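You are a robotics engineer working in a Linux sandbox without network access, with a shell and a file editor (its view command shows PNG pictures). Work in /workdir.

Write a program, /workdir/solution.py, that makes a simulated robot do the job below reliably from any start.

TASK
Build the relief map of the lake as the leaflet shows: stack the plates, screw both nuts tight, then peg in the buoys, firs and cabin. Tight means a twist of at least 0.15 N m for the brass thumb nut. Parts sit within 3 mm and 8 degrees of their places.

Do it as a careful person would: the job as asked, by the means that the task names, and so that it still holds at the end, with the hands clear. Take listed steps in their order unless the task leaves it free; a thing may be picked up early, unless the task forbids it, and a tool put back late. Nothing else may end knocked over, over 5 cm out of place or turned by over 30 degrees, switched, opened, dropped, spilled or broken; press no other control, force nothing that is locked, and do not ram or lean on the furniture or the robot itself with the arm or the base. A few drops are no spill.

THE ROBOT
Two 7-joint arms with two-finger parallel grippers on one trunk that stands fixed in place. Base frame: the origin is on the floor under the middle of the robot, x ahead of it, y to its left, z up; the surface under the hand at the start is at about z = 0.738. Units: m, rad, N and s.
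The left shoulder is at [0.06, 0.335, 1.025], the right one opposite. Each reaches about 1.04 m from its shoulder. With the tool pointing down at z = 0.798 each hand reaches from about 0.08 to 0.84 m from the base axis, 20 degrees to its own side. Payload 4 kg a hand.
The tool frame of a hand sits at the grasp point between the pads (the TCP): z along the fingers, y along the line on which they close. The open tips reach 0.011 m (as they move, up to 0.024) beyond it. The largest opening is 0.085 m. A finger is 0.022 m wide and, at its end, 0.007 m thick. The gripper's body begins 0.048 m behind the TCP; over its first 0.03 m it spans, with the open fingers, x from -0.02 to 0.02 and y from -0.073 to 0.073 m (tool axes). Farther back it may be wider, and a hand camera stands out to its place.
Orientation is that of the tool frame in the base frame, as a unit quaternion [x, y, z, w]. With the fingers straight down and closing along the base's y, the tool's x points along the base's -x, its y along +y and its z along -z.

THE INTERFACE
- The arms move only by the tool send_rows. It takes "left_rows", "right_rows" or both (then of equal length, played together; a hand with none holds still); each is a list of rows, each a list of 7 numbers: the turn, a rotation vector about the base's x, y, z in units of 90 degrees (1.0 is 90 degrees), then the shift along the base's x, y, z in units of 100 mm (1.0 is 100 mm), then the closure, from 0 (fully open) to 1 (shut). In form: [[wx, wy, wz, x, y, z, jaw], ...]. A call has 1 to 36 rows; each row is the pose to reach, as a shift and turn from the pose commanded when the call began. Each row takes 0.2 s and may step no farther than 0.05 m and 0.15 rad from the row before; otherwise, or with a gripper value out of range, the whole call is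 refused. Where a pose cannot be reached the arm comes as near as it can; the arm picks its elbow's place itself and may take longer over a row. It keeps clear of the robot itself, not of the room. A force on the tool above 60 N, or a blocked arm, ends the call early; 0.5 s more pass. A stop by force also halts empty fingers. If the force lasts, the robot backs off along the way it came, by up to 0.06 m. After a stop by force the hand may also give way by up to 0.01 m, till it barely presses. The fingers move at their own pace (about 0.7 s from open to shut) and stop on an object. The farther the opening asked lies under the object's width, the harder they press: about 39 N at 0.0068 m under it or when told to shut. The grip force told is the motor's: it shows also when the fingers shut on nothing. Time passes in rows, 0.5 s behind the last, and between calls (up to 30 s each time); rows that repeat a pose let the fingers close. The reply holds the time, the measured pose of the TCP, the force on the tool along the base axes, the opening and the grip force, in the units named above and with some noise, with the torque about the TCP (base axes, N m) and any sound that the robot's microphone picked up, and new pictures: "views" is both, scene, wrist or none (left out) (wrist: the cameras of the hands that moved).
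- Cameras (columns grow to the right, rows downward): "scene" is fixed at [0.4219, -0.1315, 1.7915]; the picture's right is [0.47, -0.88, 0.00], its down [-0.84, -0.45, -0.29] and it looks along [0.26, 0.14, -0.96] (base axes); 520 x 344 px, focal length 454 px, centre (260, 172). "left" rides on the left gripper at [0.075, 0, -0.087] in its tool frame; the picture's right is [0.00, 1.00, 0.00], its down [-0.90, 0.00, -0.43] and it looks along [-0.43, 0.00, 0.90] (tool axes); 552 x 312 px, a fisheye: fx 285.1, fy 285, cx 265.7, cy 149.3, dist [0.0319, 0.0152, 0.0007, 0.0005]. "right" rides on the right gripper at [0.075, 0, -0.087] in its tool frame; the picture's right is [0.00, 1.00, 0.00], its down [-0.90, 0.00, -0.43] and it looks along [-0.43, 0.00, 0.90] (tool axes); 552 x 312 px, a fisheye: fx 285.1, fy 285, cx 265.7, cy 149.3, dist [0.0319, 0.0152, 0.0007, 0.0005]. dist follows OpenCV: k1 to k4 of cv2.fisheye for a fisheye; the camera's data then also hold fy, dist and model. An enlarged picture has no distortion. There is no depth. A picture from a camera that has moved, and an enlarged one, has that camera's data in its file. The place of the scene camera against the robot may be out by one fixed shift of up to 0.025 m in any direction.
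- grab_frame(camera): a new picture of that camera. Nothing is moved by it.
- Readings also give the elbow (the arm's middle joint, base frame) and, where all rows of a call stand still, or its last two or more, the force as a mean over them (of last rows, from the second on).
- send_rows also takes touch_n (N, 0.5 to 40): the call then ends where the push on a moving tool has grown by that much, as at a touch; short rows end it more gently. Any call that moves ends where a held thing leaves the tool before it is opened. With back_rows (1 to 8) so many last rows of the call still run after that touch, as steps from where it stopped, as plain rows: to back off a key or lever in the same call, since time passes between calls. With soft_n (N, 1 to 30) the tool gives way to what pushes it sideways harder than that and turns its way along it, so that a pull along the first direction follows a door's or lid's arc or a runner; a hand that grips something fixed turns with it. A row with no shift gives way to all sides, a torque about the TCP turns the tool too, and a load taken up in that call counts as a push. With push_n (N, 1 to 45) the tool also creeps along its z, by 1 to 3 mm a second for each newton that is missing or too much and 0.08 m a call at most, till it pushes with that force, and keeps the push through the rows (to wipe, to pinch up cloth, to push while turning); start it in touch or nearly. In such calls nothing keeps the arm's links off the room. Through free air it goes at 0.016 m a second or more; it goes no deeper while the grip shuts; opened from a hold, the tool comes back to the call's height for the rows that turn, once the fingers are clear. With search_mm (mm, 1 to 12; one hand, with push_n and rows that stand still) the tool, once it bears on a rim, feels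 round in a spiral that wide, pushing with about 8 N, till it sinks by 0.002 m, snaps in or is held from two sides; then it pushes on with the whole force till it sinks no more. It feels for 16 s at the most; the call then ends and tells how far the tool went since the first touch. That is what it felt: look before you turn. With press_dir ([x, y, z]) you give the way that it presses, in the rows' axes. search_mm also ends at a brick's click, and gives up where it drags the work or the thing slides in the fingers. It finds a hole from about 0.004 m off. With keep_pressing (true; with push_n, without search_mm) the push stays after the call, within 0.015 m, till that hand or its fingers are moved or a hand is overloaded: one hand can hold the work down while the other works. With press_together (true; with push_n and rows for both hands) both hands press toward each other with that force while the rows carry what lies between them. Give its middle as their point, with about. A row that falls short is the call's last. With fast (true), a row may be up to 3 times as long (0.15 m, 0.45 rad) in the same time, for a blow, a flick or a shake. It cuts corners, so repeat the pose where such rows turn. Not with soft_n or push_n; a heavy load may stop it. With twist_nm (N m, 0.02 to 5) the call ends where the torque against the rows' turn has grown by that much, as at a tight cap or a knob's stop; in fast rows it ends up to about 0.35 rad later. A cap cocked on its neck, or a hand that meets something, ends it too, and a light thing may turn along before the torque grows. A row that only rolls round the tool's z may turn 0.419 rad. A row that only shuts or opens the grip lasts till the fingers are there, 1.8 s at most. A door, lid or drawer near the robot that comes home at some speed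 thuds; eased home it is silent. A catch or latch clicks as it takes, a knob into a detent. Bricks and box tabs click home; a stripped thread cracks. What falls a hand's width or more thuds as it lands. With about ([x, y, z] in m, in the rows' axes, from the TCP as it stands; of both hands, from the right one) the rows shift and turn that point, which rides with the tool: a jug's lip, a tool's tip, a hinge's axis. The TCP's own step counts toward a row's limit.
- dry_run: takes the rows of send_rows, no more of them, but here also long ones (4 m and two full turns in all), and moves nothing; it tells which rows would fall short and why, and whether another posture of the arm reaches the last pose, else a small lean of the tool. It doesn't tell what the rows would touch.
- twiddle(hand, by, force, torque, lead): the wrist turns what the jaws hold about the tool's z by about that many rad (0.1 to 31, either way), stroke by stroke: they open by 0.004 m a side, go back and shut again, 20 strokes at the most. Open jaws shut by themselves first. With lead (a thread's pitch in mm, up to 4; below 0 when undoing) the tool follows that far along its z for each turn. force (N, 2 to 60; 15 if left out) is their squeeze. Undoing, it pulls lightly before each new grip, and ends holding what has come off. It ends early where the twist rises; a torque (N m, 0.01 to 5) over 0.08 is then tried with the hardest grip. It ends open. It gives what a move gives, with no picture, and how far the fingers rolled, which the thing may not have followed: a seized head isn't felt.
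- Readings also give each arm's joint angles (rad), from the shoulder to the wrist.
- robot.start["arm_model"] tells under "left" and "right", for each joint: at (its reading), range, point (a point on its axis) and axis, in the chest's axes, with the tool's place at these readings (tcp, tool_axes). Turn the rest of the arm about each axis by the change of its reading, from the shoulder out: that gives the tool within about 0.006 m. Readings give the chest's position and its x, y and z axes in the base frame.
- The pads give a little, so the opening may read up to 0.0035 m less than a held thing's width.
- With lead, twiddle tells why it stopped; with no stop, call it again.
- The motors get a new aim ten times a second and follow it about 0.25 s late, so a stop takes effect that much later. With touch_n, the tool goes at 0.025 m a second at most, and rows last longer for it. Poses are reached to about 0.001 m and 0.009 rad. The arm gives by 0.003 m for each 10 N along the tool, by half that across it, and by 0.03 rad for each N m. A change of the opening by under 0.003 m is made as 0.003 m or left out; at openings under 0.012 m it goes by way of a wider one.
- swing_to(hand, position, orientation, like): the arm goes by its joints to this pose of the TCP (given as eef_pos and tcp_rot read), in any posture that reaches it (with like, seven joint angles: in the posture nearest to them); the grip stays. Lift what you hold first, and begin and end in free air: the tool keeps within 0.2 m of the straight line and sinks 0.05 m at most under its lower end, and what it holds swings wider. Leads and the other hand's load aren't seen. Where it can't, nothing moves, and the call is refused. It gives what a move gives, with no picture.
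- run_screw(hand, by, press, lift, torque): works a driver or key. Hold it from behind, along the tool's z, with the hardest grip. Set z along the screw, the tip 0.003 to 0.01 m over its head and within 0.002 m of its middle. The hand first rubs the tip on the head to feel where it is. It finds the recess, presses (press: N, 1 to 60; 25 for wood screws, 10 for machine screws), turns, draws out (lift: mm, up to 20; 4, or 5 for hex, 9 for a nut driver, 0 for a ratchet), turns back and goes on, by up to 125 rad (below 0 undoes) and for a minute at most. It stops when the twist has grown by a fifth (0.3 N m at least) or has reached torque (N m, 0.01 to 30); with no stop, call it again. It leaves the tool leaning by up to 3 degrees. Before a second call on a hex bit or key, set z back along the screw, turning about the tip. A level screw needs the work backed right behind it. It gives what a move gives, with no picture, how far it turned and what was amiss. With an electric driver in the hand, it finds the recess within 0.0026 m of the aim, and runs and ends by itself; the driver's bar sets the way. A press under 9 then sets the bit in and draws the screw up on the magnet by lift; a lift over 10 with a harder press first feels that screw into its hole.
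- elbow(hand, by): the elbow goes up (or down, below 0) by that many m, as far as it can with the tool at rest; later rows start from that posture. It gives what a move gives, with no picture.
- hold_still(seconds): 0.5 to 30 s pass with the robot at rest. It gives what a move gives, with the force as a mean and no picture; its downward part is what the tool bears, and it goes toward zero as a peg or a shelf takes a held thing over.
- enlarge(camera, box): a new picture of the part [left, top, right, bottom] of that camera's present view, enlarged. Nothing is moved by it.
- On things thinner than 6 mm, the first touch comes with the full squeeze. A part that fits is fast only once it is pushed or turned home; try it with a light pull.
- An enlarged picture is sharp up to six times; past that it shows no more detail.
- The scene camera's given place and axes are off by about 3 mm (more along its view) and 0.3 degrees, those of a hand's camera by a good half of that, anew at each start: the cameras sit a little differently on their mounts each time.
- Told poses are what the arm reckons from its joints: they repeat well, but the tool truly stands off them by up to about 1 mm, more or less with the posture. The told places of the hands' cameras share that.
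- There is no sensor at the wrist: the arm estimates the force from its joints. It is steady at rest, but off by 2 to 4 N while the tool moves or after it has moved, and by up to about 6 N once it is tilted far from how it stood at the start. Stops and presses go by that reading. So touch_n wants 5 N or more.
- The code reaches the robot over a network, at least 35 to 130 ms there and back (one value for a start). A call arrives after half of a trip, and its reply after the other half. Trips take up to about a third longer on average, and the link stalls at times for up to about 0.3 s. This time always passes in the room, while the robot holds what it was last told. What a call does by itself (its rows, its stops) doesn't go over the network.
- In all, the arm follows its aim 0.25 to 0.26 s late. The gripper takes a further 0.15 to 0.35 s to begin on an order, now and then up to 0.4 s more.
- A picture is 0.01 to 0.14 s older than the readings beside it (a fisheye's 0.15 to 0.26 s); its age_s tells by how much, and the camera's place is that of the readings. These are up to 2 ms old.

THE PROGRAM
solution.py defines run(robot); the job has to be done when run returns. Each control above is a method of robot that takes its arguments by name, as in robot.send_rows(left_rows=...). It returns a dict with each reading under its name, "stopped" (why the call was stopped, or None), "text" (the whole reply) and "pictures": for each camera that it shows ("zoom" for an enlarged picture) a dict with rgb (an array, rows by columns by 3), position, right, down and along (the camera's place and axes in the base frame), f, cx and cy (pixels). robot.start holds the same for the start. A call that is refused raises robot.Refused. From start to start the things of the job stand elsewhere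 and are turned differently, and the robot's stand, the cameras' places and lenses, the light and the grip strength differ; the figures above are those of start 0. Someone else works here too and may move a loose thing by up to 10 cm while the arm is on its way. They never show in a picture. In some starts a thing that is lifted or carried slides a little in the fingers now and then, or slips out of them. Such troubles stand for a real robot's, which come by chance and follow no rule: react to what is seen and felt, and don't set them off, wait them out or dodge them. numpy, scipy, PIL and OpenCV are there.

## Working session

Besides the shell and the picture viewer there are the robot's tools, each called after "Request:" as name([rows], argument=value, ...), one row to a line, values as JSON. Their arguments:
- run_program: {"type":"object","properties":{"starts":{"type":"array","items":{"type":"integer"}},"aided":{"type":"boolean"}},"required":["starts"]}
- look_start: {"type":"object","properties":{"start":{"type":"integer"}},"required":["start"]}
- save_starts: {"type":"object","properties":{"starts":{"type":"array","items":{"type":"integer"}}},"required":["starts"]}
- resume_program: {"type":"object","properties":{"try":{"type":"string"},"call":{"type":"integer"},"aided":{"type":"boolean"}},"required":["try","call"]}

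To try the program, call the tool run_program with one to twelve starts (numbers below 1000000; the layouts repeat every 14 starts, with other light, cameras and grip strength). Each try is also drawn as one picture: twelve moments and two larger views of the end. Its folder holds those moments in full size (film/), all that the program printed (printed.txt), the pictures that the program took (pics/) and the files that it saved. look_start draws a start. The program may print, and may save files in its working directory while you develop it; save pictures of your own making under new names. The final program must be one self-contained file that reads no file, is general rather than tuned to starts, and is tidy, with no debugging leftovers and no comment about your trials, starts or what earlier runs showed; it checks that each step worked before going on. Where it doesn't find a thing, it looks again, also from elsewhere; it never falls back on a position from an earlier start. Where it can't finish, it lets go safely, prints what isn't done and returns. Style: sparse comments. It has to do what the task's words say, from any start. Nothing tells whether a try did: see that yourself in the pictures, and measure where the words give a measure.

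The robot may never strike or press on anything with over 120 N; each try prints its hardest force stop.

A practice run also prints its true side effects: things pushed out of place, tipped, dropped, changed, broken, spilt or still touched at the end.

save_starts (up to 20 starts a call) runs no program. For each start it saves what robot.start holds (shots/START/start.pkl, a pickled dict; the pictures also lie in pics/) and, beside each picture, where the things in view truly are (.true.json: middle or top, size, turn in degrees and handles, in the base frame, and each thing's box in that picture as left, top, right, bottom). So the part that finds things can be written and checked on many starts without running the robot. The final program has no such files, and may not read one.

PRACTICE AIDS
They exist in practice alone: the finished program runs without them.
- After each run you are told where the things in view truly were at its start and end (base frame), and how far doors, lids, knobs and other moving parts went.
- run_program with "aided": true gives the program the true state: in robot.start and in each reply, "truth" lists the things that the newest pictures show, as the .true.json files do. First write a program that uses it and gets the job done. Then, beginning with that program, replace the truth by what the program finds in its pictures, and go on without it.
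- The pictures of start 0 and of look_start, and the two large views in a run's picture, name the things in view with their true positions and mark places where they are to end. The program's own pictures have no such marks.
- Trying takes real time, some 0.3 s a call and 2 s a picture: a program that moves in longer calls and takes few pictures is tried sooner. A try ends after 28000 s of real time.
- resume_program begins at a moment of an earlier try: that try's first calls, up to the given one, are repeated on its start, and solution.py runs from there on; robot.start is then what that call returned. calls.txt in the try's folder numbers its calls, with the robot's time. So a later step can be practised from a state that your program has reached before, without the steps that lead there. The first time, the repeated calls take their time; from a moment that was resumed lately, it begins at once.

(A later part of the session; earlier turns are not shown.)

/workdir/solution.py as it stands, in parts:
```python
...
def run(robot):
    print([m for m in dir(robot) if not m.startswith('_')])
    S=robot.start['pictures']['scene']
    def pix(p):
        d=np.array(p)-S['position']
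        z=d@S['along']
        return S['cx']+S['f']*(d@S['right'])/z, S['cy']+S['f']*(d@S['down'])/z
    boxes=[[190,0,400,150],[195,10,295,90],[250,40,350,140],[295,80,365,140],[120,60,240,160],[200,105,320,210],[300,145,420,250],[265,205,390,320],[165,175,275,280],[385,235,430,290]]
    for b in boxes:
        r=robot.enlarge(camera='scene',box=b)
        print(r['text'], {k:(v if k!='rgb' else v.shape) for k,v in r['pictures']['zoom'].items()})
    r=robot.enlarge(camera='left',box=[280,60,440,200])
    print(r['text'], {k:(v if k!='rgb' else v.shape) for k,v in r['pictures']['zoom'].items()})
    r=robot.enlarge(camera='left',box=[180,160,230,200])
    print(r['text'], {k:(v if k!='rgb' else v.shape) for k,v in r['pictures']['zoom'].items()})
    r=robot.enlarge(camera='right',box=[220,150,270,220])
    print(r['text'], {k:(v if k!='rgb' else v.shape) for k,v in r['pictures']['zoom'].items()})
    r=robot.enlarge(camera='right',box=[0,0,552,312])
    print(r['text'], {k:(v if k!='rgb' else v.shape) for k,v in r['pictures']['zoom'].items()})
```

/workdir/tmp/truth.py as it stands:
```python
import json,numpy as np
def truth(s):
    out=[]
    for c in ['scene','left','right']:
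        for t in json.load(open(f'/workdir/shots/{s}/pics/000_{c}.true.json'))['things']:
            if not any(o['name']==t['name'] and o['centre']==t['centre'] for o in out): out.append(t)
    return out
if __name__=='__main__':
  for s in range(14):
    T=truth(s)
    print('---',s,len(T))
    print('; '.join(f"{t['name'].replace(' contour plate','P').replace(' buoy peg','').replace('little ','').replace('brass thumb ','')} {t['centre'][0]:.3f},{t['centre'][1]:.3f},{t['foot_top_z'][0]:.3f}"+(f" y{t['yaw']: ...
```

```bash
cd /workdir; ls -R runs/003_start0; head -c 1500 runs/003_start0/printed.txt; cat runs/003_start0/calls.txt; python3 -c "
import cv2,glob,numpy as np
f=sorted(glob.glob('runs/003_start0/pics/*zoom*.png'))
ims=[cv2.imread(x) for x in f]
cv2.imwrite('tmp/a.png',np.vstack([np.hstack(ims[i*3:i*3+3]) for i in range(3)]))
cv2.imwrite('tmp/b.png',np.vstack([np.hstack(ims[10+i*2:10+i*2+2]) for i in range(2)]))
"
```

```text
runs/003_start0:
calls.txt
film
film.png
pics
printed.txt
solution.py

runs/003_start0/film:
00_0s.png
01_0s.png
02_0s.png
03_0s.png
04_0s.png
05_0s.png
06_1s.png
07_1s.png
08_1s.png
09_1s.png
10_1s.png
11_1s.png

runs/003_start0/pics:
000_left.json
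000_left.png
000_right.json
000_right.png
000_scene.json
000_scene.png
001_zoom.json
001_zoom.png
002_zoom.json
002_zoom.png
003_zoom.json
003_zoom.png
004_zoom.json
004_zoom.png
005_zoom.json
005_zoom.png
006_zoom.json
006_zoom.png
007_zoom.json
007_zoom.png
008_zoom.json
008_zoom.png
009_zoom.json
009_zoom.png
010_zoom.json
010_zoom.png
011_zoom.json
011_zoom.png
012_zoom.json
012_zoom.png
013_zoom.json
013_zoom.png
014_zoom.json
014_zoom.png
['Refused', 'start']
2.29 times; it has an f, cx and cy of its own {'position': array([ 0.4219, -0.1315,  1.7915]), 'right': array([ 0.4707, -0.8823,  0.    ]), 'down': array([-0.8441, -0.4503, -0.2911]), 'along': array([ 0.2568,  0.137 , -0.9567]), 'f': 1041.9, 'cx': 179.7, 'cy': 394.5, 'age_s': 0.031, 'rgb': (344, 520, 3)}
4.30 times; it has an f, cx and cy of its own {'position': array([ 0.4219, -0.1315,  1.7915]), 'right': array([ 0.4707, -0.8823,  0.    ]), 'down': array([-0.8441, -0.4503, -0.2911]), 'along': array([ 0.2568,  0.137 , -0.9567]), 'f': 1953.6, 'cx': 324.5, 'cy': 696.6, 'age_s': 0.021, 'rgb': (344, 520, 3)}
3.44 times; it has an f, cx and cy of its own {'position': array([ 0.4219, -0.1315,  1.7915]), 'right': array([ 0.4707, -0.8823,  0.    ]), 'down': array([-0.8441, -0.4503, -0.2911]), 'along': array([ 0.2568,  0.137 , -0.9567]), 'f': 1562.9, 'cx': 122.4, 'cy': 454.1, 'age_s': 0.031, 'rgb': (344, 520, 3)}
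5.73 times; it has an f, cx and cy of its own {'position': array([ 0.4219, -0.1315,  1.7915]), 'right': array([ 0.4707, -0.8823,  0.    ]), 'down': array([-0.8441, -0.4503, -0.2911]), 'along': array([ 0.2568,  0.137 , -0.9567]), 'f': 2604.8, 'cx': -141.3, 'cy': 527.5, 'age_s': 0.02, 'rgb': (344, 520, 3)}
3.44 times; it has an f, cx and cy of its own {'position': array([ 0.4219, -0.1315,  1.7915]), 'right': array([ 0.4707, -0.8823,  0.    ]), 'down': array([-0.8441, -0.4503, -0.2911]), 'along': array([ 0.2568,  0.137 , -0.9567]), 'f': 1562.9, 'cx': 535.2, 1 0.1 s enlarge
2 0.1 s enlarge
3 0.3 s enlarge
4 0.3 s enlarge
5 0.5 s enlarge
6 0.6 s enlarge
7 0.7 s enlarge
8 0.8 s enlarge
9 0.8 s enlarge
10 0.9 s enlarge
11 1.0 s enlarge
12 1.1 s enlarge
13 1.2 s enlarge
14 1.3 s enlarge
```

View /workdir/tmp/a.png

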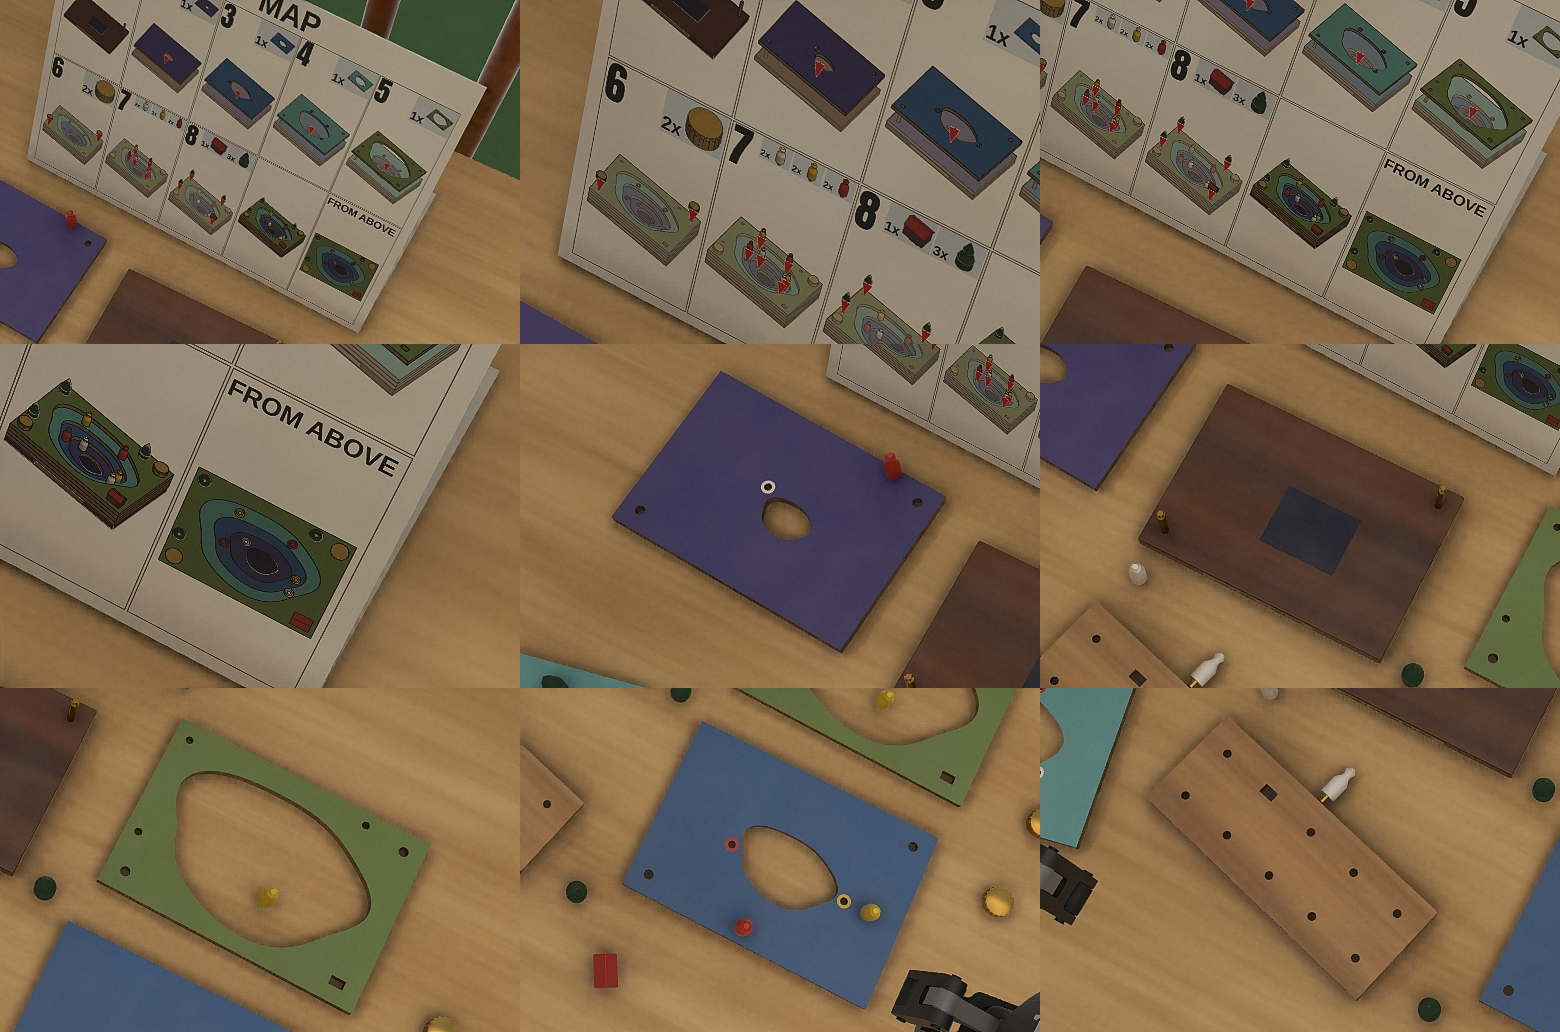

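View /workdir/tmp/b.png

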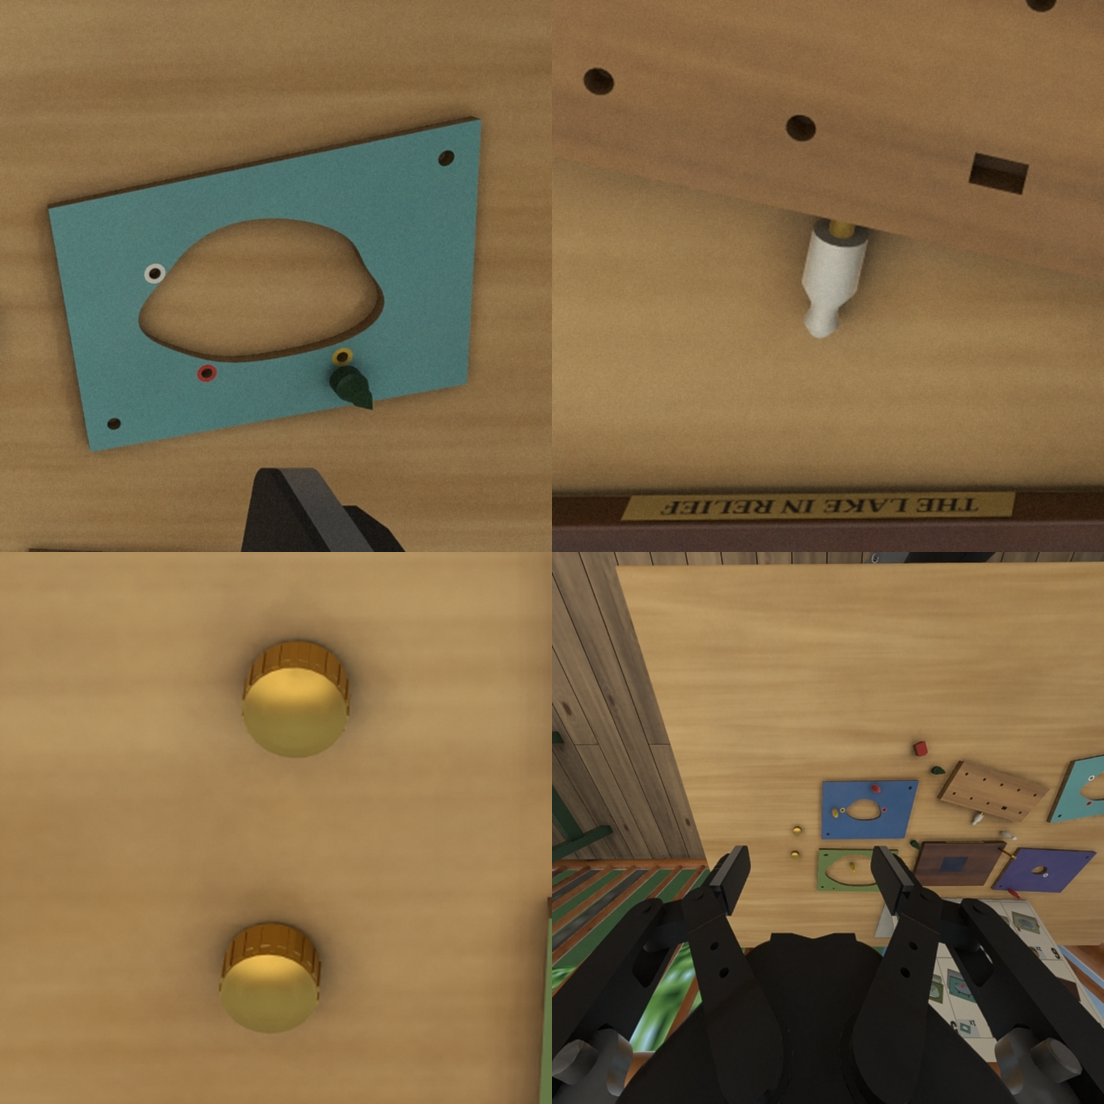

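```bash
cd /workdir; cat > tmp/t2.py <<'E'
import json,glob,pickle,cv2,numpy as np
for s in range(14):
    for c in ['scene','left','right']:
        for t in json.load(open(f'/workdir/shots/{s}/pics/000_{c}.true.json'))['things']:
            if not any(k in t['name'] for k in ['contour','buoy','little','nut']): print(s,c,t)
from truth import truth
ims=[]
for s in range(14):
    d=pickle.load(open(f'shots/{s}/start.pkl','rb'))
    S=d['pictures']['scene']; z=truth(s)[0]['foot_top_z'][0]+0.01
    xs=1.1-np.arange(400)*0.002; ys=0.65-np.arange(600)*0.002
    P=np.stack([np.repeat(xs[:,None],600,1),np.repeat(ys[None],400,0),np.full((400,600),z)],-1)-S['position']
    zz=P@S['along']
    im=cv2.remap(S['rgb'],(S['cx']+S['f']*(P@S['right'])/zz).astype('f4'),(S['cy']+S['f']*(P@S['down'])/zz).astype('f4'),cv2.INTER_LINEAR)[...,::-1].copy()
    for y in (0.335,-0.335):
        cv2.circle(im,(int((0.65-y)/0.002),int((1.1-0.06)/0.002)),int(0.73/0.002),(0,0,255),1)
    ims.append(cv2.resize(im,(510,340),interpolation=cv2.INTER_AREA))
    print(s,S['position'],S['f'],d['pictures']['left']['f'],d['pictures']['left']['rgb'].shape,d['left_joint angles'][6],d['right_joint angles'][6])
ims.append(ims[0]*0)
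cv2.imwrite('tmp/all.png',np.vstack([np.hstack(ims[i*3:i*3+3]) for i in range(5)]))
E
PYTHONPATH=tmp python3 tmp/t2.py
```

```text
Traceback (most recent call last):
  File "/workdir/tmp/t2.py", line 1, in <module>
    import json,glob,pickle,cv2,numpy as np
ModuleNotFoundError: No module named 'cv2'
```

View /workdir/tmp/all.png

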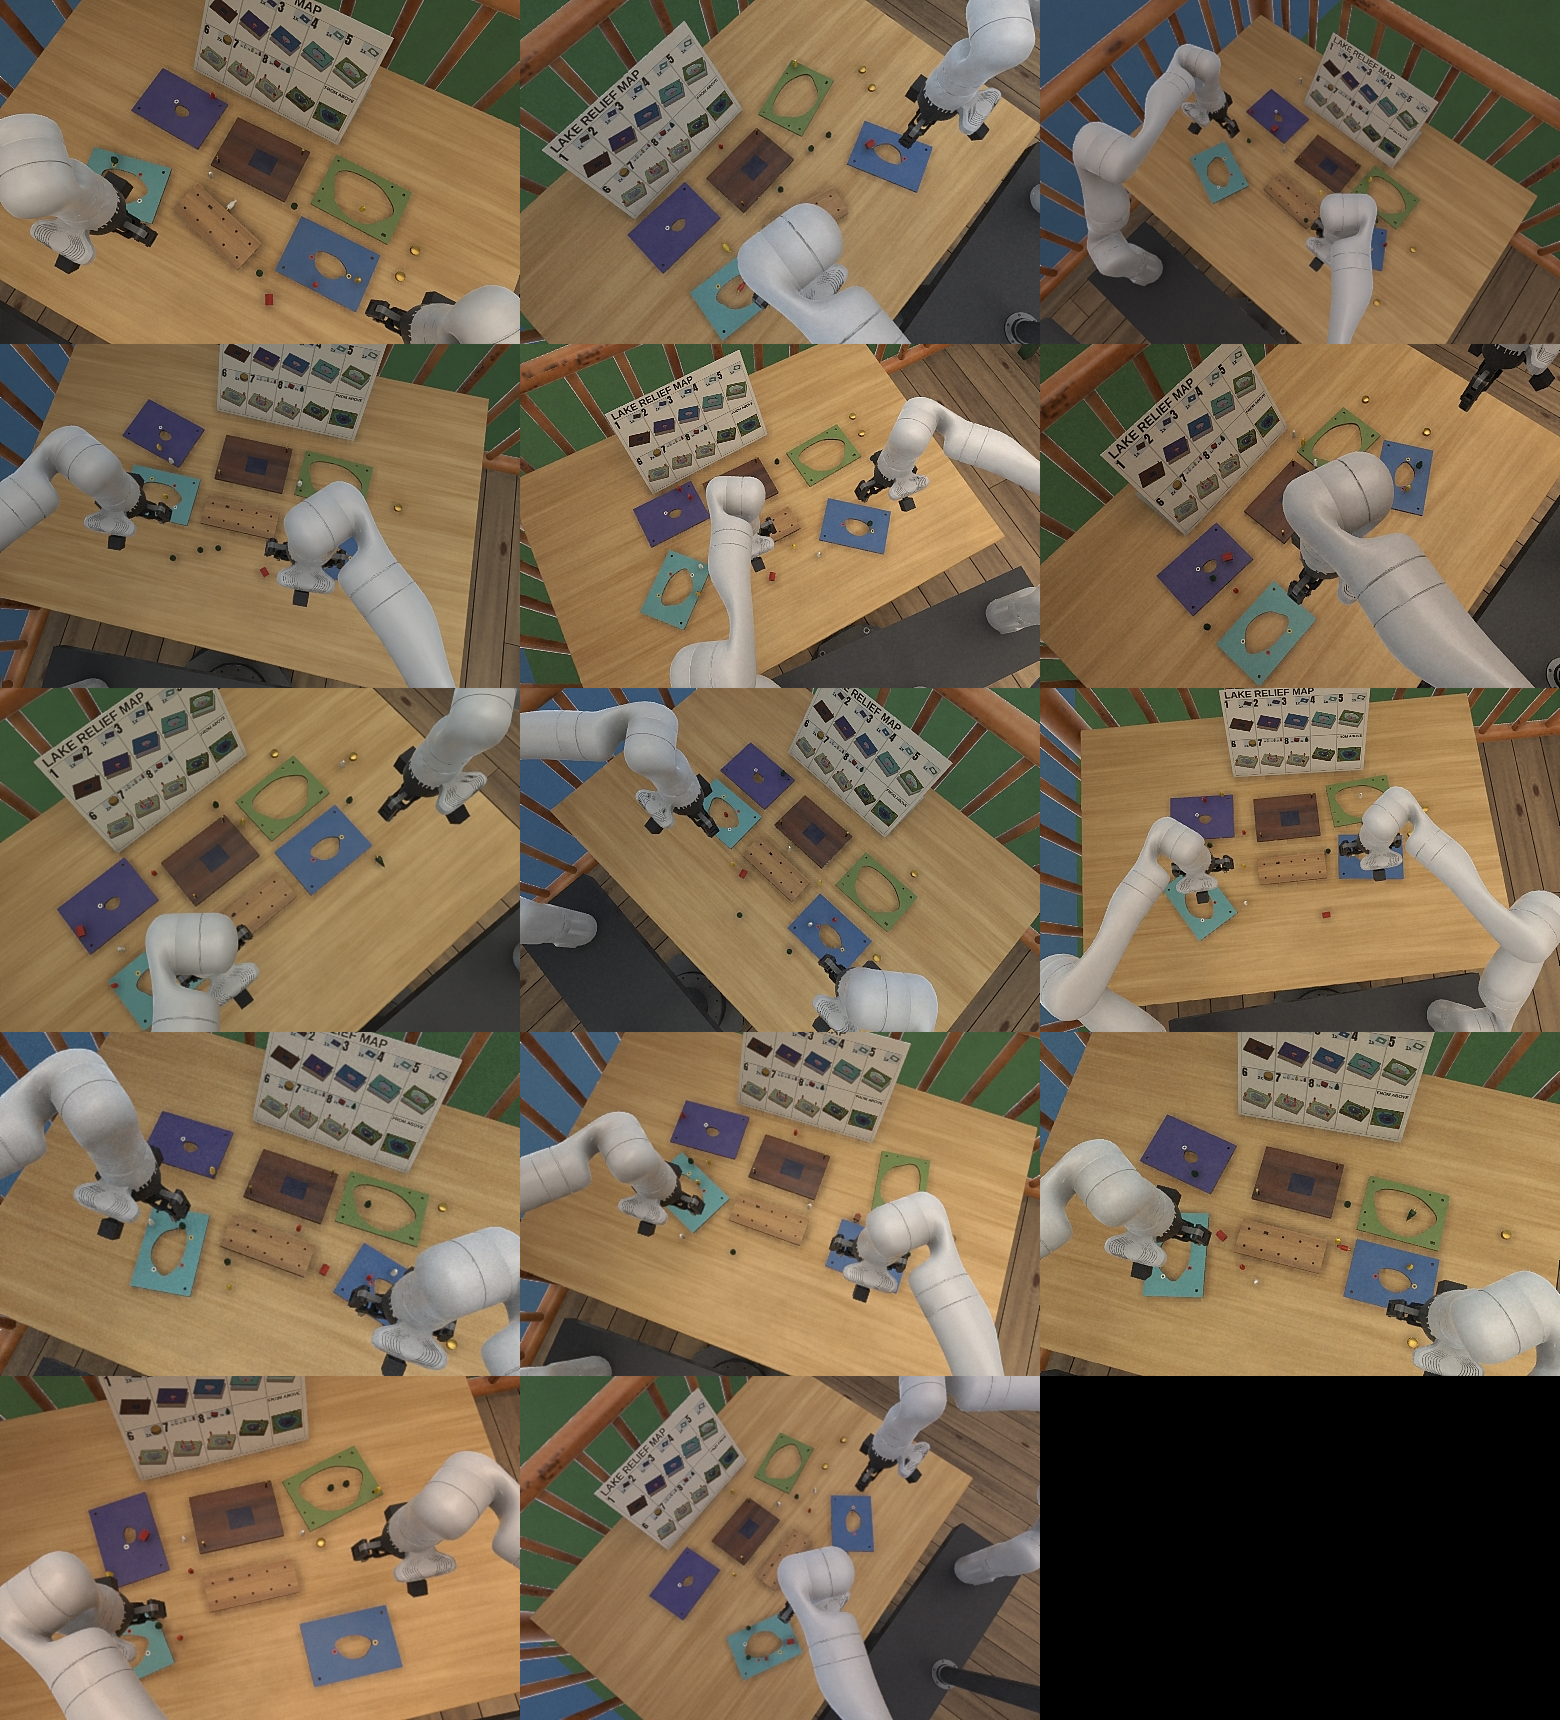

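```bash
cd /workdir; echo $PYTHONPATH; python3 tmp/t2.py; python3 -c "
import cv2
im=cv2.imread('tmp/all.png'); cv2.imwrite('tmp/all.png',cv2.resize(im,None,fx=.8,fy=.8,interpolation=cv2.INTER_AREA))"; python3 --version; which gcc g++
```

```text
6 scene {'name': 'peg board', 'centre': [0.548, 0.122, 0.753], 'size': [0.208, 0.082, 0.014], 'yaw': -88.0, 'tilt': 0, 'foot_top_z': [0.746, 0.76], 'box': [222, 183, 297, 246]}
6 left {'name': 'peg board', 'centre': [0.548, 0.122, 0.753], 'size': [0.208, 0.082, 0.014], 'yaw': -88.0, 'tilt': 0, 'foot_top_z': [0.746, 0.76], 'box': [89, 101, 253, 173]}
6 right {'name': 'peg board', 'centre': [0.548, 0.122, 0.753], 'size': [0.208, 0.082, 0.014], 'yaw': -88.0, 'tilt': 0, 'foot_top_z': [0.746, 0.76], 'box': [415, 88, 529, 149]}
0 [ 0.4219 -0.1315  1.7915] 454.3 285.1 (312, 552, 3) 2.435 -2.578
1 [0.4398 0.3116 1.8004] 403.6 285.1 (312, 552, 3) 2.916 2.456
2 [ 0.227  -0.1725  2.0951] 403.4 285.1 (312, 552, 3) -2.836 2.466
3 [ 0.3108 -0.0715  1.87  ] 413.2 285.1 (312, 552, 3) 2.635 2.389
4 [0.1443 0.3217 2.1212] 472.6 285.1 (312, 552, 3) 2.71 2.449
5 [0.4119 0.3647 1.7389] 403.7 285.1 (312, 552, 3) 2.775 2.48
6 [0.3994 0.2179 1.8234] 451.1 285.1 (312, 552, 3) 2.505 2.522
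7 [ 0.4163 -0.1271  1.8453] 375.1 285.1 (312, 552, 3) 2.342 2.438
8 [0.2679 0.0671 2.1856] 472.6 285.1 (312, 552, 3) 2.461 2.506
9 [ 0.2458 -0.006   1.8036] 472.6 285.1 (312, 552, 3) 2.538 2.452
10 [ 0.3208 -0.0913  1.8769] 417.6 285.1 (312, 552, 3) 2.443 2.459
11 [ 0.4008 -0.082   1.8557] 472.6 285.1 (312, 552, 3) 2.545 2.45
12 [0.4107 0.1894 1.8309] 472.3 285.1 (312, 552, 3) -2.658 2.471
13 [0.4453 0.2369 1.8399] 329.4 285.1 (312, 552, 3) 2.477 2.496
Python 3.13.15which: no gcc in (/usr/local/sbin:/usr/local/bin:/usr/sbin:/usr/bin:/sbin:/bin)
which: no g++ in (/usr/local/sbin:/usr/local/bin:/usr/sbin:/usr/bin:/sbin:/bin)
```

View /workdir/tmp/all.png

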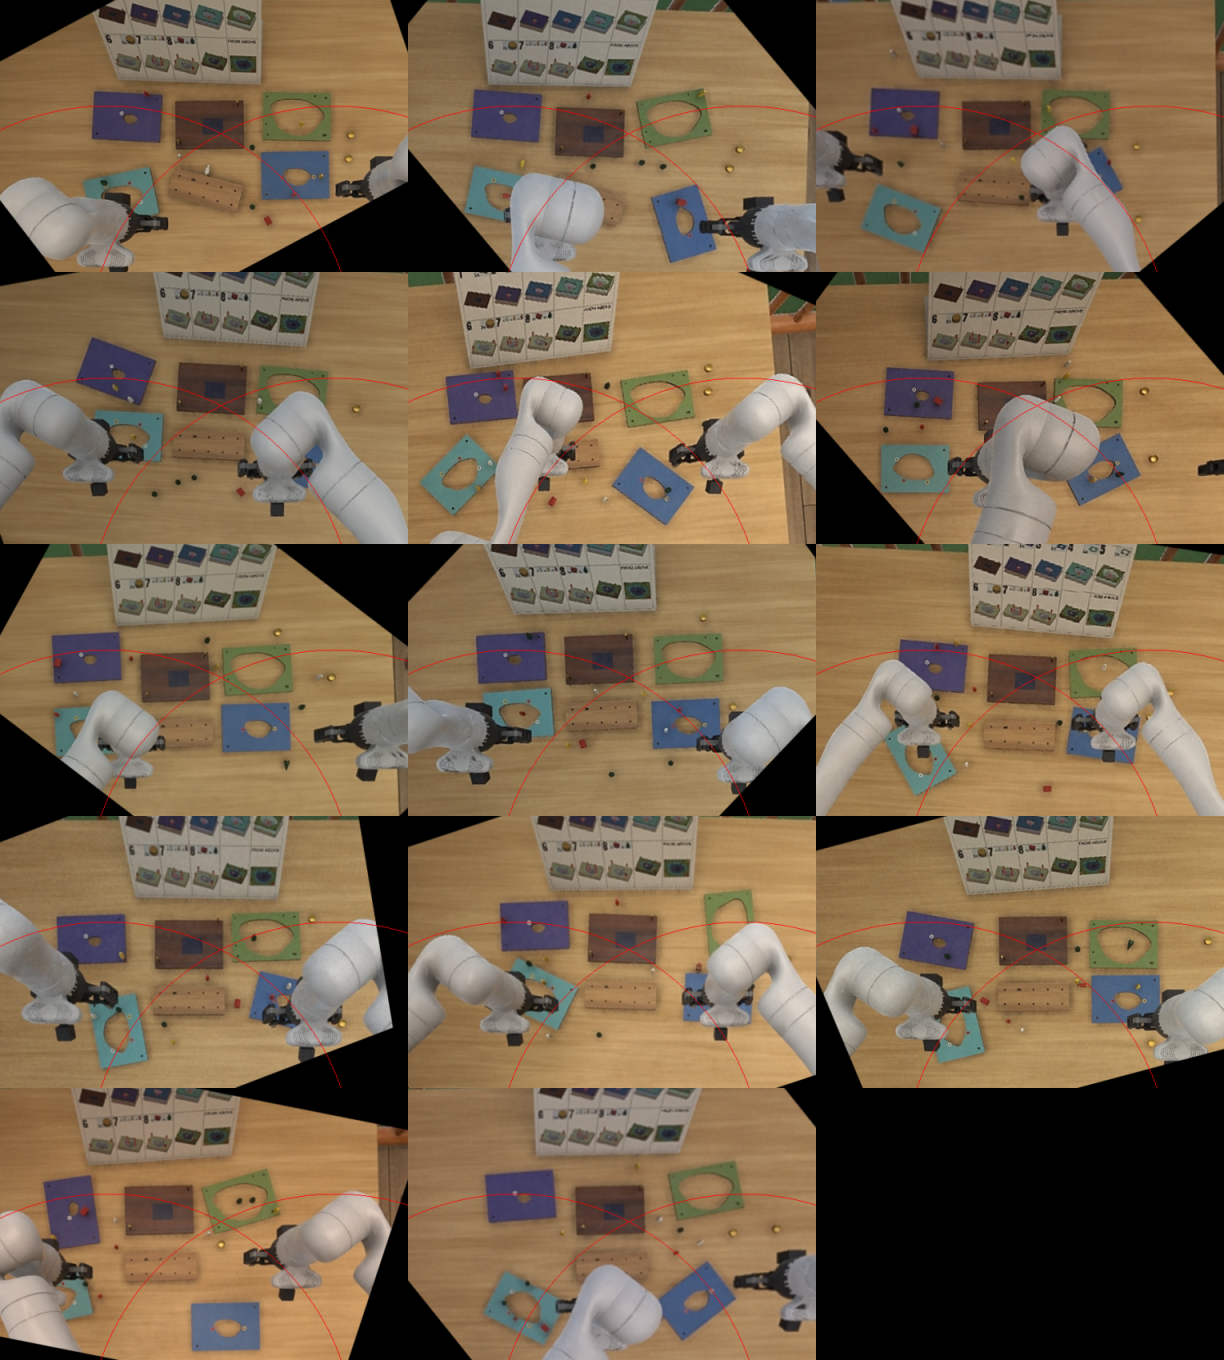

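```bash
cd /workdir; mkdir -p exp; cat > exp/lib0.py <<'E'
import numpy as np, cv2, pickle, time
from scipy.spatial.transform import Rotation as Rot
Z=np.array([0,0,1.])
def rv(v): return cv2.Rodrigues(np.asarray(v,float))[0]
def logr(R): return Rot.from_matrix(R).as_rotvec()
def tool(az,lean=0.):
    # camera on side az; lean>0 raises the camera
    return rv([0,0,az])@rv([0,-lean,0])@np.diag([1.,-1,-1])
class Bot:
    def __init__(s,robot):
        s.r=robot; s.last=dict(robot.start); s.model=robot.start.get('arm_model'); s.jaw={'left':0.,'right':0.}; s.log=[]
    def call(s,name,**k):
        r=getattr(s.r,name)(**k)
        s.last.update({a:b for a,b in r.items() if a!='pictures'})
        return r
    def pose(s,h): return np.array(s.last[h+'_eef_pos']),Rot.from_quat(s.last[h+'_tcp_rot']).as_matrix()
    def q(s,h): return np.array(s.last[h+'_joint angles'])
    def fk(s,h,q):
        m=s.model[h]; R=np.eye(3); t=np.array(s.last['chest position']); J=[]
        for i in range(7):
            a=np.array(m['axis'][i]); p=np.array(m['point'][i])
            J.append((R@a,R@p+t))
            Ri=rv(a*(q[i]-m['at'][i])); t=t+R@(p-Ri@p); R=R@Ri
        p=R@m['tcp']+t
        return p,R@np.array(m['tool_axes']).T,np.array([np.r_[np.cross(a,p-o),a] for a,o in J]).T
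    def ik(s,h,p,R):
        sg=1 if h=='left' else -1
        w=p-0.31*R[:,2]; az=np.arctan2(w[1]-sg*0.335,w[0]-0.06)
        best=None
        for q7 in (0,-2,2):
            q=np.array([-sg*az,0.7,0,1.2,0,1.2,q7])
            for i in range(80):
                a,B,J=s.fk(h,q); e=np.r_[p-a,logr(R@B.T)]; J[:,2]=0
                d=J.T@np.linalg.solve(J@J.T+1e-4*np.eye(6),e); q=q+d*min(1,.3/max(abs(d).max(),1e-9))
                rg=np.array(s.model[h]['range']); q=np.clip(q,rg[:,0],rg[:,1])
            if best is None or np.linalg.norm(e)<best[0]-1e-4: best=(np.linalg.norm(e),q)
        return best[1]
    def swing(s,h,p,R):
        q=s.ik(h,np.array(p),R)
        r=s.call('swing_to',hand=h,position=list(map(float,p)),orientation=Rot.from_matrix(R).as_quat().tolist(),like=q.tolist())
        return r
    def rel(s,h,dp=(0,0,0),dw=(0,0,0),jaw=None,step=0.04,astep=0.14,hold=0,**k):
        dp=np.array(dp,float); dw=np.array(dw,float)
        if jaw is not None: s.jaw[h]=jaw
        n=int(min(36-hold,max(1,np.ceil(np.linalg.norm(dp)/step),np.ceil(np.linalg.norm(dw)/astep))))
        rows=[[*(dw*f/(np.pi/2)),*(dp*f*10),s.jaw[h]] for f in list(np.arange(1,n+1)/n)+[1]*hold]
        return s.call('send_rows',**{h+'_rows':[list(map(float,r)) for r in rows]},**k)
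    def move(s,h,p,R=None,**k):
        a,B=s.pose(h)
        return s.rel(h,np.array(p)-a,logr(R@B.T) if R is not None else (0,0,0),**k)
    def cam(s,h):
        p,R=s.pose(h)
        return p+R@[0.075,0,-0.087],R@np.array([[0,1,0],[-0.9035,0,-0.4287],[-0.4287,0,0.9035]]).T
    def zoom(s,h,pt,rad,tag=''):
        if h=='scene':
            S=s.r.start['pictures']['scene']; d=np.array(pt)-S['position']; z=d@S['along']
            u,v=S['cx']+S['f']*(d@S['right'])/z,S['cy']+S['f']*(d@S['down'])/z; w=S['f']*rad/z
        else:
            c,C=s.cam(h); d=(np.array(pt)-c)@C; th=np.arctan2(np.hypot(d[0],d[1]),d[2]); r=285*th*(1+.0319*th**2+.0152*th**4)/np.hypot(d[0],d[1])
            u,v=265.7+r*d[0],149.3+r*d[1]; w=285*rad/np.linalg.norm(d)
        box=[float(x) for x in (u-w,v-w,u+w,v+w)]
        try: r=s.call('enlarge',camera=h,box=box)
        except s.r.Refused as e:
            print('refused',tag,box,e); return None
        P=r['pictures']['zoom']; P['tag']=tag; P['cam']=h; P['box']=box; P['last']={k:v for k,v in s.last.items() if k not in('pictures','text','arm_model')}; P['truth']=r.get('truth')
        s.log.append(P); return P
    def view(s,h,pt,az,elev,dist):
        # put the camera at azimuth az, elevation elev from pt, looking at it
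        R=tool(az,elev-np.radians(64.6))
        c=np.array(pt)+dist*np.array([np.cos(az)*np.cos(elev),np.sin(az)*np.cos(elev),np.sin(elev)])
        return s.move(h,c-R@[0.075,0,-0.087],R,hold=2)
    def st(s,h,tag=''):
        L=s.last; print(tag,'t',L['time'],L[h+'_eef_pos'],L[h+'_tcp_rot'],'F',L[h+'_wrist_force'],'T',L[h+'_ft_torque'],'w',L[h+'_gripper_width'],L[h+'_grasp_force'],L['stopped'])
    def save(s): pickle.dump(s.log,open('log.pkl','wb'))
D=np.radians
E
cat > exp/e1.py <<'E'
def run(robot):
    b=Bot(robot); t0=time.time()
    try:
        for h,sg in (('left',1),('right',-1)):
            r=b.swing(h,[0.45,sg*0.4,1.0],tool(0)); print(r['text'])
        print(time.time()-t0)
        r=b.call('grab_frame',camera='scene'); print(r['text'],list(r.keys()))
        p,R=b.pose('right')
        print(b.call('dry_run',right_rows=[[0,0,0,*((np.array([0.79,-0.055,0.82])-p)*10),0]]))
        b.move('right',[0.3,-0.5,1.0],tool(0))
        for nm,pt in (('teal',[0.529,0.28,0.745]),('purple',[0.766,0.263,0.745]),('base',[0.735,0.03,0.75]),('rack',[0.55,0.04,0.75])):
            for az,el,d in ((0,90,0.27),(-50,75,0.25),(20,68,0.25)) if nm in('teal','rack') else ((-10,90,0.27),(-50,92,0.25),(0,80,0.25),(-15,110,0.25)):
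                b.view('left',pt,D(az),D(el),d); b.st('left',nm); print(b.q('left'))
                P=b.zoom('left',pt,0.125,nm)
            print(P['truth'] if nm=='base' else '')
        b.move('left',[0.3,0.5,1.0],tool(0))
        for nm,pt in (('blue',[0.593,-0.233,0.745]),('green',[0.766,-0.238,0.745]),('base',[0.735,0.03,0.75])):
            for az,el,d in ((0,90,0.27),(50,75,0.25),(-20,68,0.25)) if nm=='blue' else ((10,90,0.27),(50,92,0.25),(10,80,0.25),(15,110,0.25)):
                b.view('right',pt,D(az),D(el),d); b.st('right',nm); print(b.q('right'))
                P=b.zoom('right',pt,0.125,nm)
        print(time.time()-t0)
    finally: b.save()
E
cat exp/lib0.py exp/e1.py > solution.py
```

```text
(no output)
```

Request:
run_program(starts=[0], aided=true)

```text
start 0: the program ran to its end; ended at 83 s after 56 calls; force stops 0; side effects: none; picture: runs/004_start0/film.png
truly, at the start (base frame, m): purple contour plate middle [0.766, 0.263, 0.741], turned -93.0 degrees; blue contour plate middle [0.593, -0.233, 0.741], turned -89.0 degrees; teal contour plate middle [0.529, 0.28, 0.741], turned -78.0 degrees; green contour plate middle [0.766, -0.238, 0.741], turned -91.0 degrees; red buoy peg middle [0.827, 0.2, 0.763], turned 18.0 degrees; red buoy peg middle [0.534, -0.228, 0.763], turned 159.0 degrees; yellow buoy peg middle [0.741, -0.25, 0.755], turned -12.0 degrees; yellow buoy peg middle [0.587, -0.306, 0.763], turned 55.0 degrees; white buoy peg middle [0.646, 0.104, 0.755], turned 138.0 degrees; white buoy peg middle [0.608, 0.026, 0.743], turned -106.0 degrees; little fir middle [0.57, 0.324, 0.765], turned -88.0 degrees; little fir middle [0.499, -0.107, 0.757], turned -160.0 degrees; little fir middle [0.674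, -0.106, 0.757], turned -1.0 degrees; little cabin middle [0.459, -0.152, 0.751], turned 30.0 degrees; brass thumb nut middle [0.712, -0.397, 0.744], turned -166.0 degrees; brass thumb nut middle [0.642, -0.39, 0.744], turned 160.0 degrees
truly, at the end (base frame, m): purple contour plate middle [0.766, 0.263, 0.741], turned -93.0 degrees; blue contour plate middle [0.593, -0.233, 0.741], turned -89.0 degrees; teal contour plate middle [0.529, 0.28, 0.741], turned -78.0 degrees; green contour plate middle [0.766, -0.238, 0.741], turned -91.0 degrees; red buoy peg middle [0.827, 0.2, 0.763], turned 18.0 degrees; red buoy peg middle [0.534, -0.228, 0.763], turned 159.0 degrees; yellow buoy peg middle [0.741, -0.25, 0.755], turned -12.0 degrees; yellow buoy peg middle [0.587, -0.306, 0.763], turned 55.0 degrees; white buoy peg middle [0.646, 0.104, 0.755], turned 138.0 degrees; white buoy peg middle [0.608, 0.026, 0.743], turned -106.0 degrees; little fir middle [0.57, 0.324, 0.765], turned -88.0 degrees; little fir middle [0.499, -0.107, 0.757], turned -160.0 degrees; little fir middle [0.674, -0.106, 0.757], turned -1.0 degrees; little cabin middle [0.459, -0.152, 0.751], turned 30.0 degrees; brass thumb nut middle [0.712, -0.397, 0.744], turned -166.0 degrees; brass thumb nut middle [0.642, -0.39, 0.744], turned 160.0 degrees
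k t 46.1 [0.5194, 0.0397, 0.9096] [0.976, 0.0, 0.219, -0.002] F [-0.1, 0.1, 1.5] T [-0.06, -0.04, -0.04] w 0.0853 0.0 None
[ 1.028  0.515  0.438  1.801  0.127  0.522 -0.778]
rack t 48.6 [0.5543, 0.0354, 0.8914] [0.902, -0.422, 0.085, 0.04] F [0.5, 0.0, 1.0] T [-0.16, 0.19, -0.09] w 0.0853 0.0 None
[ 0.41   0.656 -0.148  1.471  0.033  0.845  0.333]
rack t 51.5 [0.5729, 0.0478, 0.8914] [0.984, 0.175, 0.027, -0.005] F [-0.6, -0.5, 0.4] T [-0.12, -0.08, -0.21] w 0.0853 0.0 None
[ 0.644  0.759  0.232  1.25  -0.133  1.114 -0.771]

blue t 58.7 [0.5622, -0.2329, 0.9042] [0.975, 0.0, 0.222, -0.002] F [0.4, 0.5, 0.2] T [-0.05, 0.05, 0.01] w 0.0853 0.1 None
[ 0.314  0.401  0.082  1.983  0.216  0.33  -0.435]
blue t 61.2 [0.5972, -0.2292, 0.8878] [0.902, 0.422, 0.083, -0.037] F [-0.2, -0.2, 0.4] T [0.05, -0.17, -0.02] w 0.0853 0.0 None
[-0.166  0.672 -0.464  1.534  0.227  0.857  0.55 ]
blue t 64.1 [0.6158, -0.2407, 0.8851] [0.984, -0.174, 0.028, 0.005] F [0.3, 0.8, -0.9] T [-0.2, 0.03, 0.11] w 0.0853 0.0 None
[ 0.152  0.705 -0.037  1.368  0.061  1.019 -0.56 ]
green t 66.2 [0.736, -0.2434, 0.9049] [0.972, 0.084, 0.218, -0.017] F [0.2, 1.1, 0.1] T [-0.16, -0.1, -0.07] w 0.0853 0.1 None
[ 0.016  0.73  -0.182  1.37   0.183  0.614 -0.08 ]
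green t 68.5 [0.7432, -0.2652, 0.883] [0.88, 0.411, 0.215, -0.102] F [-1.3, 1.7, 0.7] T [-0.13, -0.09, -0.03] w 0.0853 0.1 None
[-0.377  0.948 -0.654  1.189  0.195  0.81   0.799]
green t 70.7 [0.76, -0.2381, 0.8873] [0.987, 0.088, 0.136, -0.01] F [-0.1, -0.1, -0.4] T [0.17, -0.08, 0.06] w 0.0853 0.0 None
[ 0.033  0.902 -0.215  1.016  0.199  0.969 -0.059]
green t 73.1 [0.6924, -0.2576, 0.8653] [0.917, 0.118, 0.378, -0.052] F [0.6, 1.0, 0.0] T [0.12, 0.05, -0.12] w 0.0853 0.1 None
[-0.086  0.681 -0.171  1.93   0.325 -0.239 -0.096]
base t 75.8 [0.7051, 0.0249, 0.9098] [0.971, 0.085, 0.221, -0.019] F [0.7, 0.8, 0.1] T [0.02, -0.04, -0.08] w 0.0853 0.0 None
[ 0.648  0.855  0.168  1.082  0.056  0.796 -0.421]
base t 77.9 [0.7128, 0.0025, 0.8876] [0.88, 0.411, 0.215, -0.101] F [0.5, 1.1, -0.2] T [-0.07, -0.01, -0.11] w 0.0853 0.1 None
[ 0.229  0.894 -0.319  1.143  0.04   0.702  0.471]
base t 80.2 [0.7293, 0.0293, 0.8921] [0.987, 0.088, 0.132, -0.011] F [-0.1, 1.2, 0.6] T [-0.11, -0.07, 0.03] w 0.0853 0.0 None
[ 0.545  1.077  0.066  0.6    0.033  1.216 -0.351]
base t 82.6 [0.6611, 0.0102, 0.8702] [0.915, 0.12, 0.383, -0.05] F [1.1, 1.2, 0.6] T [0.11, 0.2, -0.05] w 0.0853 0.1 None
[ 0.925  0.78   0.468  1.74   0.169 -0.066 -0.618]
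60.47576904296875
```

```bash
cd /workdir; ls runs/004_start0; head -45 runs/004_start0/printed.txt | cut -c1-600; grep "'name'" runs/004_start0/printed.txt | sed "s/}, {/\n/g" | grep -v "buoy\|little"; cat > exp/mont.py <<'E'
import pickle,sys,cv2,numpy as np
def mont(ims,n=4,w=390,out='/workdir/tmp/m.png',labels=None):
    o=[]
    for i,im in enumerate(ims):
        c=np.zeros((w,w,3),np.uint8); s=w/max(im.shape[:2]); r=cv2.resize(im,None,fx=s,fy=s,interpolation=cv2.INTER_AREA if s<1 else cv2.INTER_CUBIC)[:w,:w]; c[:r.shape[0],:r.shape[1]]=r
        cv2.putText(c,str(labels[i]) if labels else str(i),(3,14),0,.45,(255,255,0),1); o.append(c)
    while len(o)%n: o.append(o[0]*0)
    cv2.imwrite(out,np.vstack([np.hstack(o[i:i+n]) for i in range(0,len(o),n)])[...,::-1])
if __name__=='__main__':
    L=pickle.load(open(sys.argv[1]+'/log.pkl','rb'))
    idx=eval(sys.argv[2]) if len(sys.argv)>2 else range(len(L))
    mont([L[i]['rgb'] for i in idx],int(sys.argv[3]) if len(sys.argv)>3 else 4,int(sys.argv[4]) if len(sys.argv)>4 else 390,labels=[f"{i} {L[i]['tag']}" for i in idx])
E
python3 exp/mont.py runs/004_start0 "[0,3,7,8,11,14,17,21]"; python3 -c "
import pickle
L=pickle.load(open('runs/004_start0/log.pkl','rb'))
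for P in L[:3]: print(P['box'],P['f'],P['cx'],P['cy'])"
```

```text
calls.txt
film
film.png
log.pkl
pics
printed.txt
solution.py
time: 7.3
left_eef_pos: [0.4503, 0.3995, 0.9998]
left_tcp_rot: [1.0, 0.002, -0.001, 0.002]
left_wrist_force: [0.0, -0.5, 1.0]
left_ft_torque: [0.03, -0.2, -0.13]
left_gripper_width: 0.0853
left_grasp_force: 0.1
left_joint angles: [-0.178, 0.258, 0.005, 1.712, -0.003, 1.175, 0.182]
left_elbow: [0.165, 0.354, 1.4322]
right_eef_pos: [0.5125, -0.3624, 1.024]
right_tcp_rot: [-0.002, 1.0, -0.001, 0.001]
right_wrist_force: [0.2, -0.2, -0.1]
right_ft_torque: [0.01, 0.05, -0.01]
right_gripper_width: 0.0853
right_grasp_force: 0.1
right_joint angles: [0.649, 0.552, 1.19, 1.504, -0.513, 1.429, -2.578]
right_elbow: [0.246, -0.2012, 1.3801]
chest position: [0.0001, -0.0001, 1.0249]
chest axes: [[1.0, 0.0, 0.0], [0.0, 1.0, 0.0], [0.0, 0.0, 1.0]]
time: 16.1
left_eef_pos: [0.4503, 0.3996, 0.9998]
left_tcp_rot: [1.0, 0.001, -0.001, 0.002]
left_wrist_force: [-0.3, 0.3, 0.9]
left_ft_torque: [-0.19, -0.19, -0.17]
left_gripper_width: 0.0853
left_grasp_force: 0.0
left_joint angles: [-0.178, 0.258, 0.005, 1.712, -0.003, 1.175, 0.183]
left_elbow: [0.165, 0.354, 1.4322]
right_eef_pos: [0.4503, -0.3998, 0.9996]
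right_tcp_rot: [1.0, 0.0, 0.0, 0.0]
right_wrist_force: [0.8, 0.6, -0.4]
right_ft_torque: [0.05, 0.07, -0.05]
right_gripper_width: 0.0853
right_grasp_force: 0.0
right_joint angles: [-0.152, 0.257, 0.038, 1.716, -0.01, 1.171, 0.192]
right_elbow: [0.1649, -0.3511, 1.432]
chest position: [0.0001, -0.0001, 1.0249]
chest axes: [[1.0, 0.0, 0.0], [0.0, 1.0, 0.0], [0.0, 0.0, 1.0]]
8.371291399002075
taken ['stopped', 'text', 'taken', 'truth', 'pictures']
{'stopped': None, 'text': 'right hand would fall short: row 1 (row 1: joint 4 at its end (1 is at the shoulder); short by 0.064 m and 0.0 rad; no clear posture reaches the last pose from here; it does with the tool turned by [0.367, -0.367, 0.0] rad about the base axes)', 'right hand would fall short': 'row 1 (row 1: joint 4 at its end (1 is at the shoulder); short by 0.064 m and 0.0 rad; no clear posture reaches the last pose from here; it does with the tool turned by [0.367, -0.367, 0.0] rad about the base axes)', 'truth': [{'name': 'purple contour plate', 'centre': [0.766, 0.263, 0.741], 's
teal t 20.1 [0.4982, 0.2801, 0.9049] [0.975, 0.0, 0.222, -0.005] F [-1.6, 0.7, 0.5] T [-0.2, -0.05, -0.09] w 0.0853 0.0 None
[ 0.244  0.271  0.094  2.201  0.227  0.236 -0.368]
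teal t 22.6 [0.5335, 0.2756, 0.8871] [0.902, -0.422, 0.081, 0.04] F [-0.4, 0.1, 1.3] T [-0.12, 0.07, -0.03] w 0.0853 0.1 None
[-0.347  0.564 -0.546  1.768  0.223  0.759  0.614]
{'stopped': None, 'text': 'right hand would fall short: row 1 (row 1: joint 4 at its end (1 is at the shoulder); short by 0.064 m and 0.0 rad; no clear posture reaches the last pose from here; it does with the tool turned by [0.367, -0.367, 0.0] rad about the base axes)', 'right hand would fall short': 'row 1 (row 1: joint 4 at its end (1 is at the shoulder); short by 0.064 m and 0.0 rad; no clear posture reaches the last pose from here; it does with the tool turned by [0.367, -0.367, 0.0] rad about the base axes)', 'truth': [{'name': 'purple contour plate', 'centre': [0.766, 0.263, 0.741], 'size': [0.2, 0.14, 0.008], 'yaw': -93.0, 'tilt': 0, 'foot_top_z': [0.737, 0.745], 'handles': [[0.72, 0.255, 0.741]]
'name': 'blue contour plate', 'centre': [0.593, -0.233, 0.741], 'size': [0.2, 0.14, 0.008], 'yaw': -89.0, 'tilt': 0, 'foot_top_z': [0.737, 0.745], 'handles': [[0.542, -0.24, 0.741]]
'name': 'teal contour plate', 'centre': [0.529, 0.28, 0.741], 'size': [0.2, 0.14, 0.008], 'yaw': -78.0, 'tilt': 0, 'foot_top_z': [0.737, 0.745], 'handles': [[0.474, 0.265, 0.741]]
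'name': 'green contour plate', 'centre': [0.766, -0.238, 0.741], 'size': [0.2, 0.14, 0.008], 'yaw': -91.0, 'tilt': 0, 'foot_top_z': [0.737, 0.745], 'handles': [[0.703, -0.237, 0.741]]
'name': 'brass thumb nut', 'centre': [0.712, -0.397, 0.744], 'size': [0.021, 0.021, 0.014], 'yaw': -166.0, 'tilt': 0, 'foot_top_z': [0.737, 0.751]
'name': 'brass thumb nut', 'centre': [0.642, -0.39, 0.744], 'size': [0.021, 0.021, 0.014], 'yaw': 160.0, 'tilt': 0, 'foot_top_z': [0.737, 0.751]}], 'pictures': {}}
[{'name': 'purple contour plate', 'centre': [0.766, 0.263, 0.741], 'size': [0.2, 0.14, 0.008], 'yaw': -93.0, 'tilt': 0, 'foot_top_z': [0.737, 0.745], 'handles': [[0.72, 0.255, 0.741]]
'name': 'blue contour plate', 'centre': [0.593, -0.233, 0.741], 'size': [0.2, 0.14, 0.008], 'yaw': -89.0, 'tilt': 0, 'foot_top_z': [0.737, 0.745], 'handles': [[0.542, -0.24, 0.741]]
'name': 'teal contour plate', 'centre': [0.529, 0.28, 0.741], 'size': [0.2, 0.14, 0.008], 'yaw': -78.0, 'tilt': 0, 'foot_top_z': [0.737, 0.745], 'handles': [[0.474, 0.265, 0.741]]
'name': 'green contour plate', 'centre': [0.766, -0.238, 0.741], 'size': [0.2, 0.14, 0.008], 'yaw': -91.0, 'tilt': 0, 'foot_top_z': [0.737, 0.745], 'handles': [[0.703, -0.237, 0.741]]
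'name': 'brass thumb nut', 'centre': [0.712, -0.397, 0.744], 'size': [0.021, 0.021, 0.014], 'yaw': -166.0, 'tilt': 0, 'foot_top_z': [0.737, 0.751]
'name': 'brass thumb nut', 'centre': [0.642, -0.39, 0.744], 'size': [0.021, 0.021, 0.014], 'yaw': 160.0, 'tilt': 0, 'foot_top_z': [0.737, 0.751]}]
[135.96594465699178, 18.191253003650218, 399.07019439197626, 281.2955027386347] 520.4 271.4 274.6
[123.1020770495808, 6.233728313055934, 408.5204185287224, 291.6520697921975] 468.0 275.6 276.6
[122.58916313790101, 6.4696702256769925, 407.54088739883434, 291.4213944866103] 469.1 277.3 276.6
```

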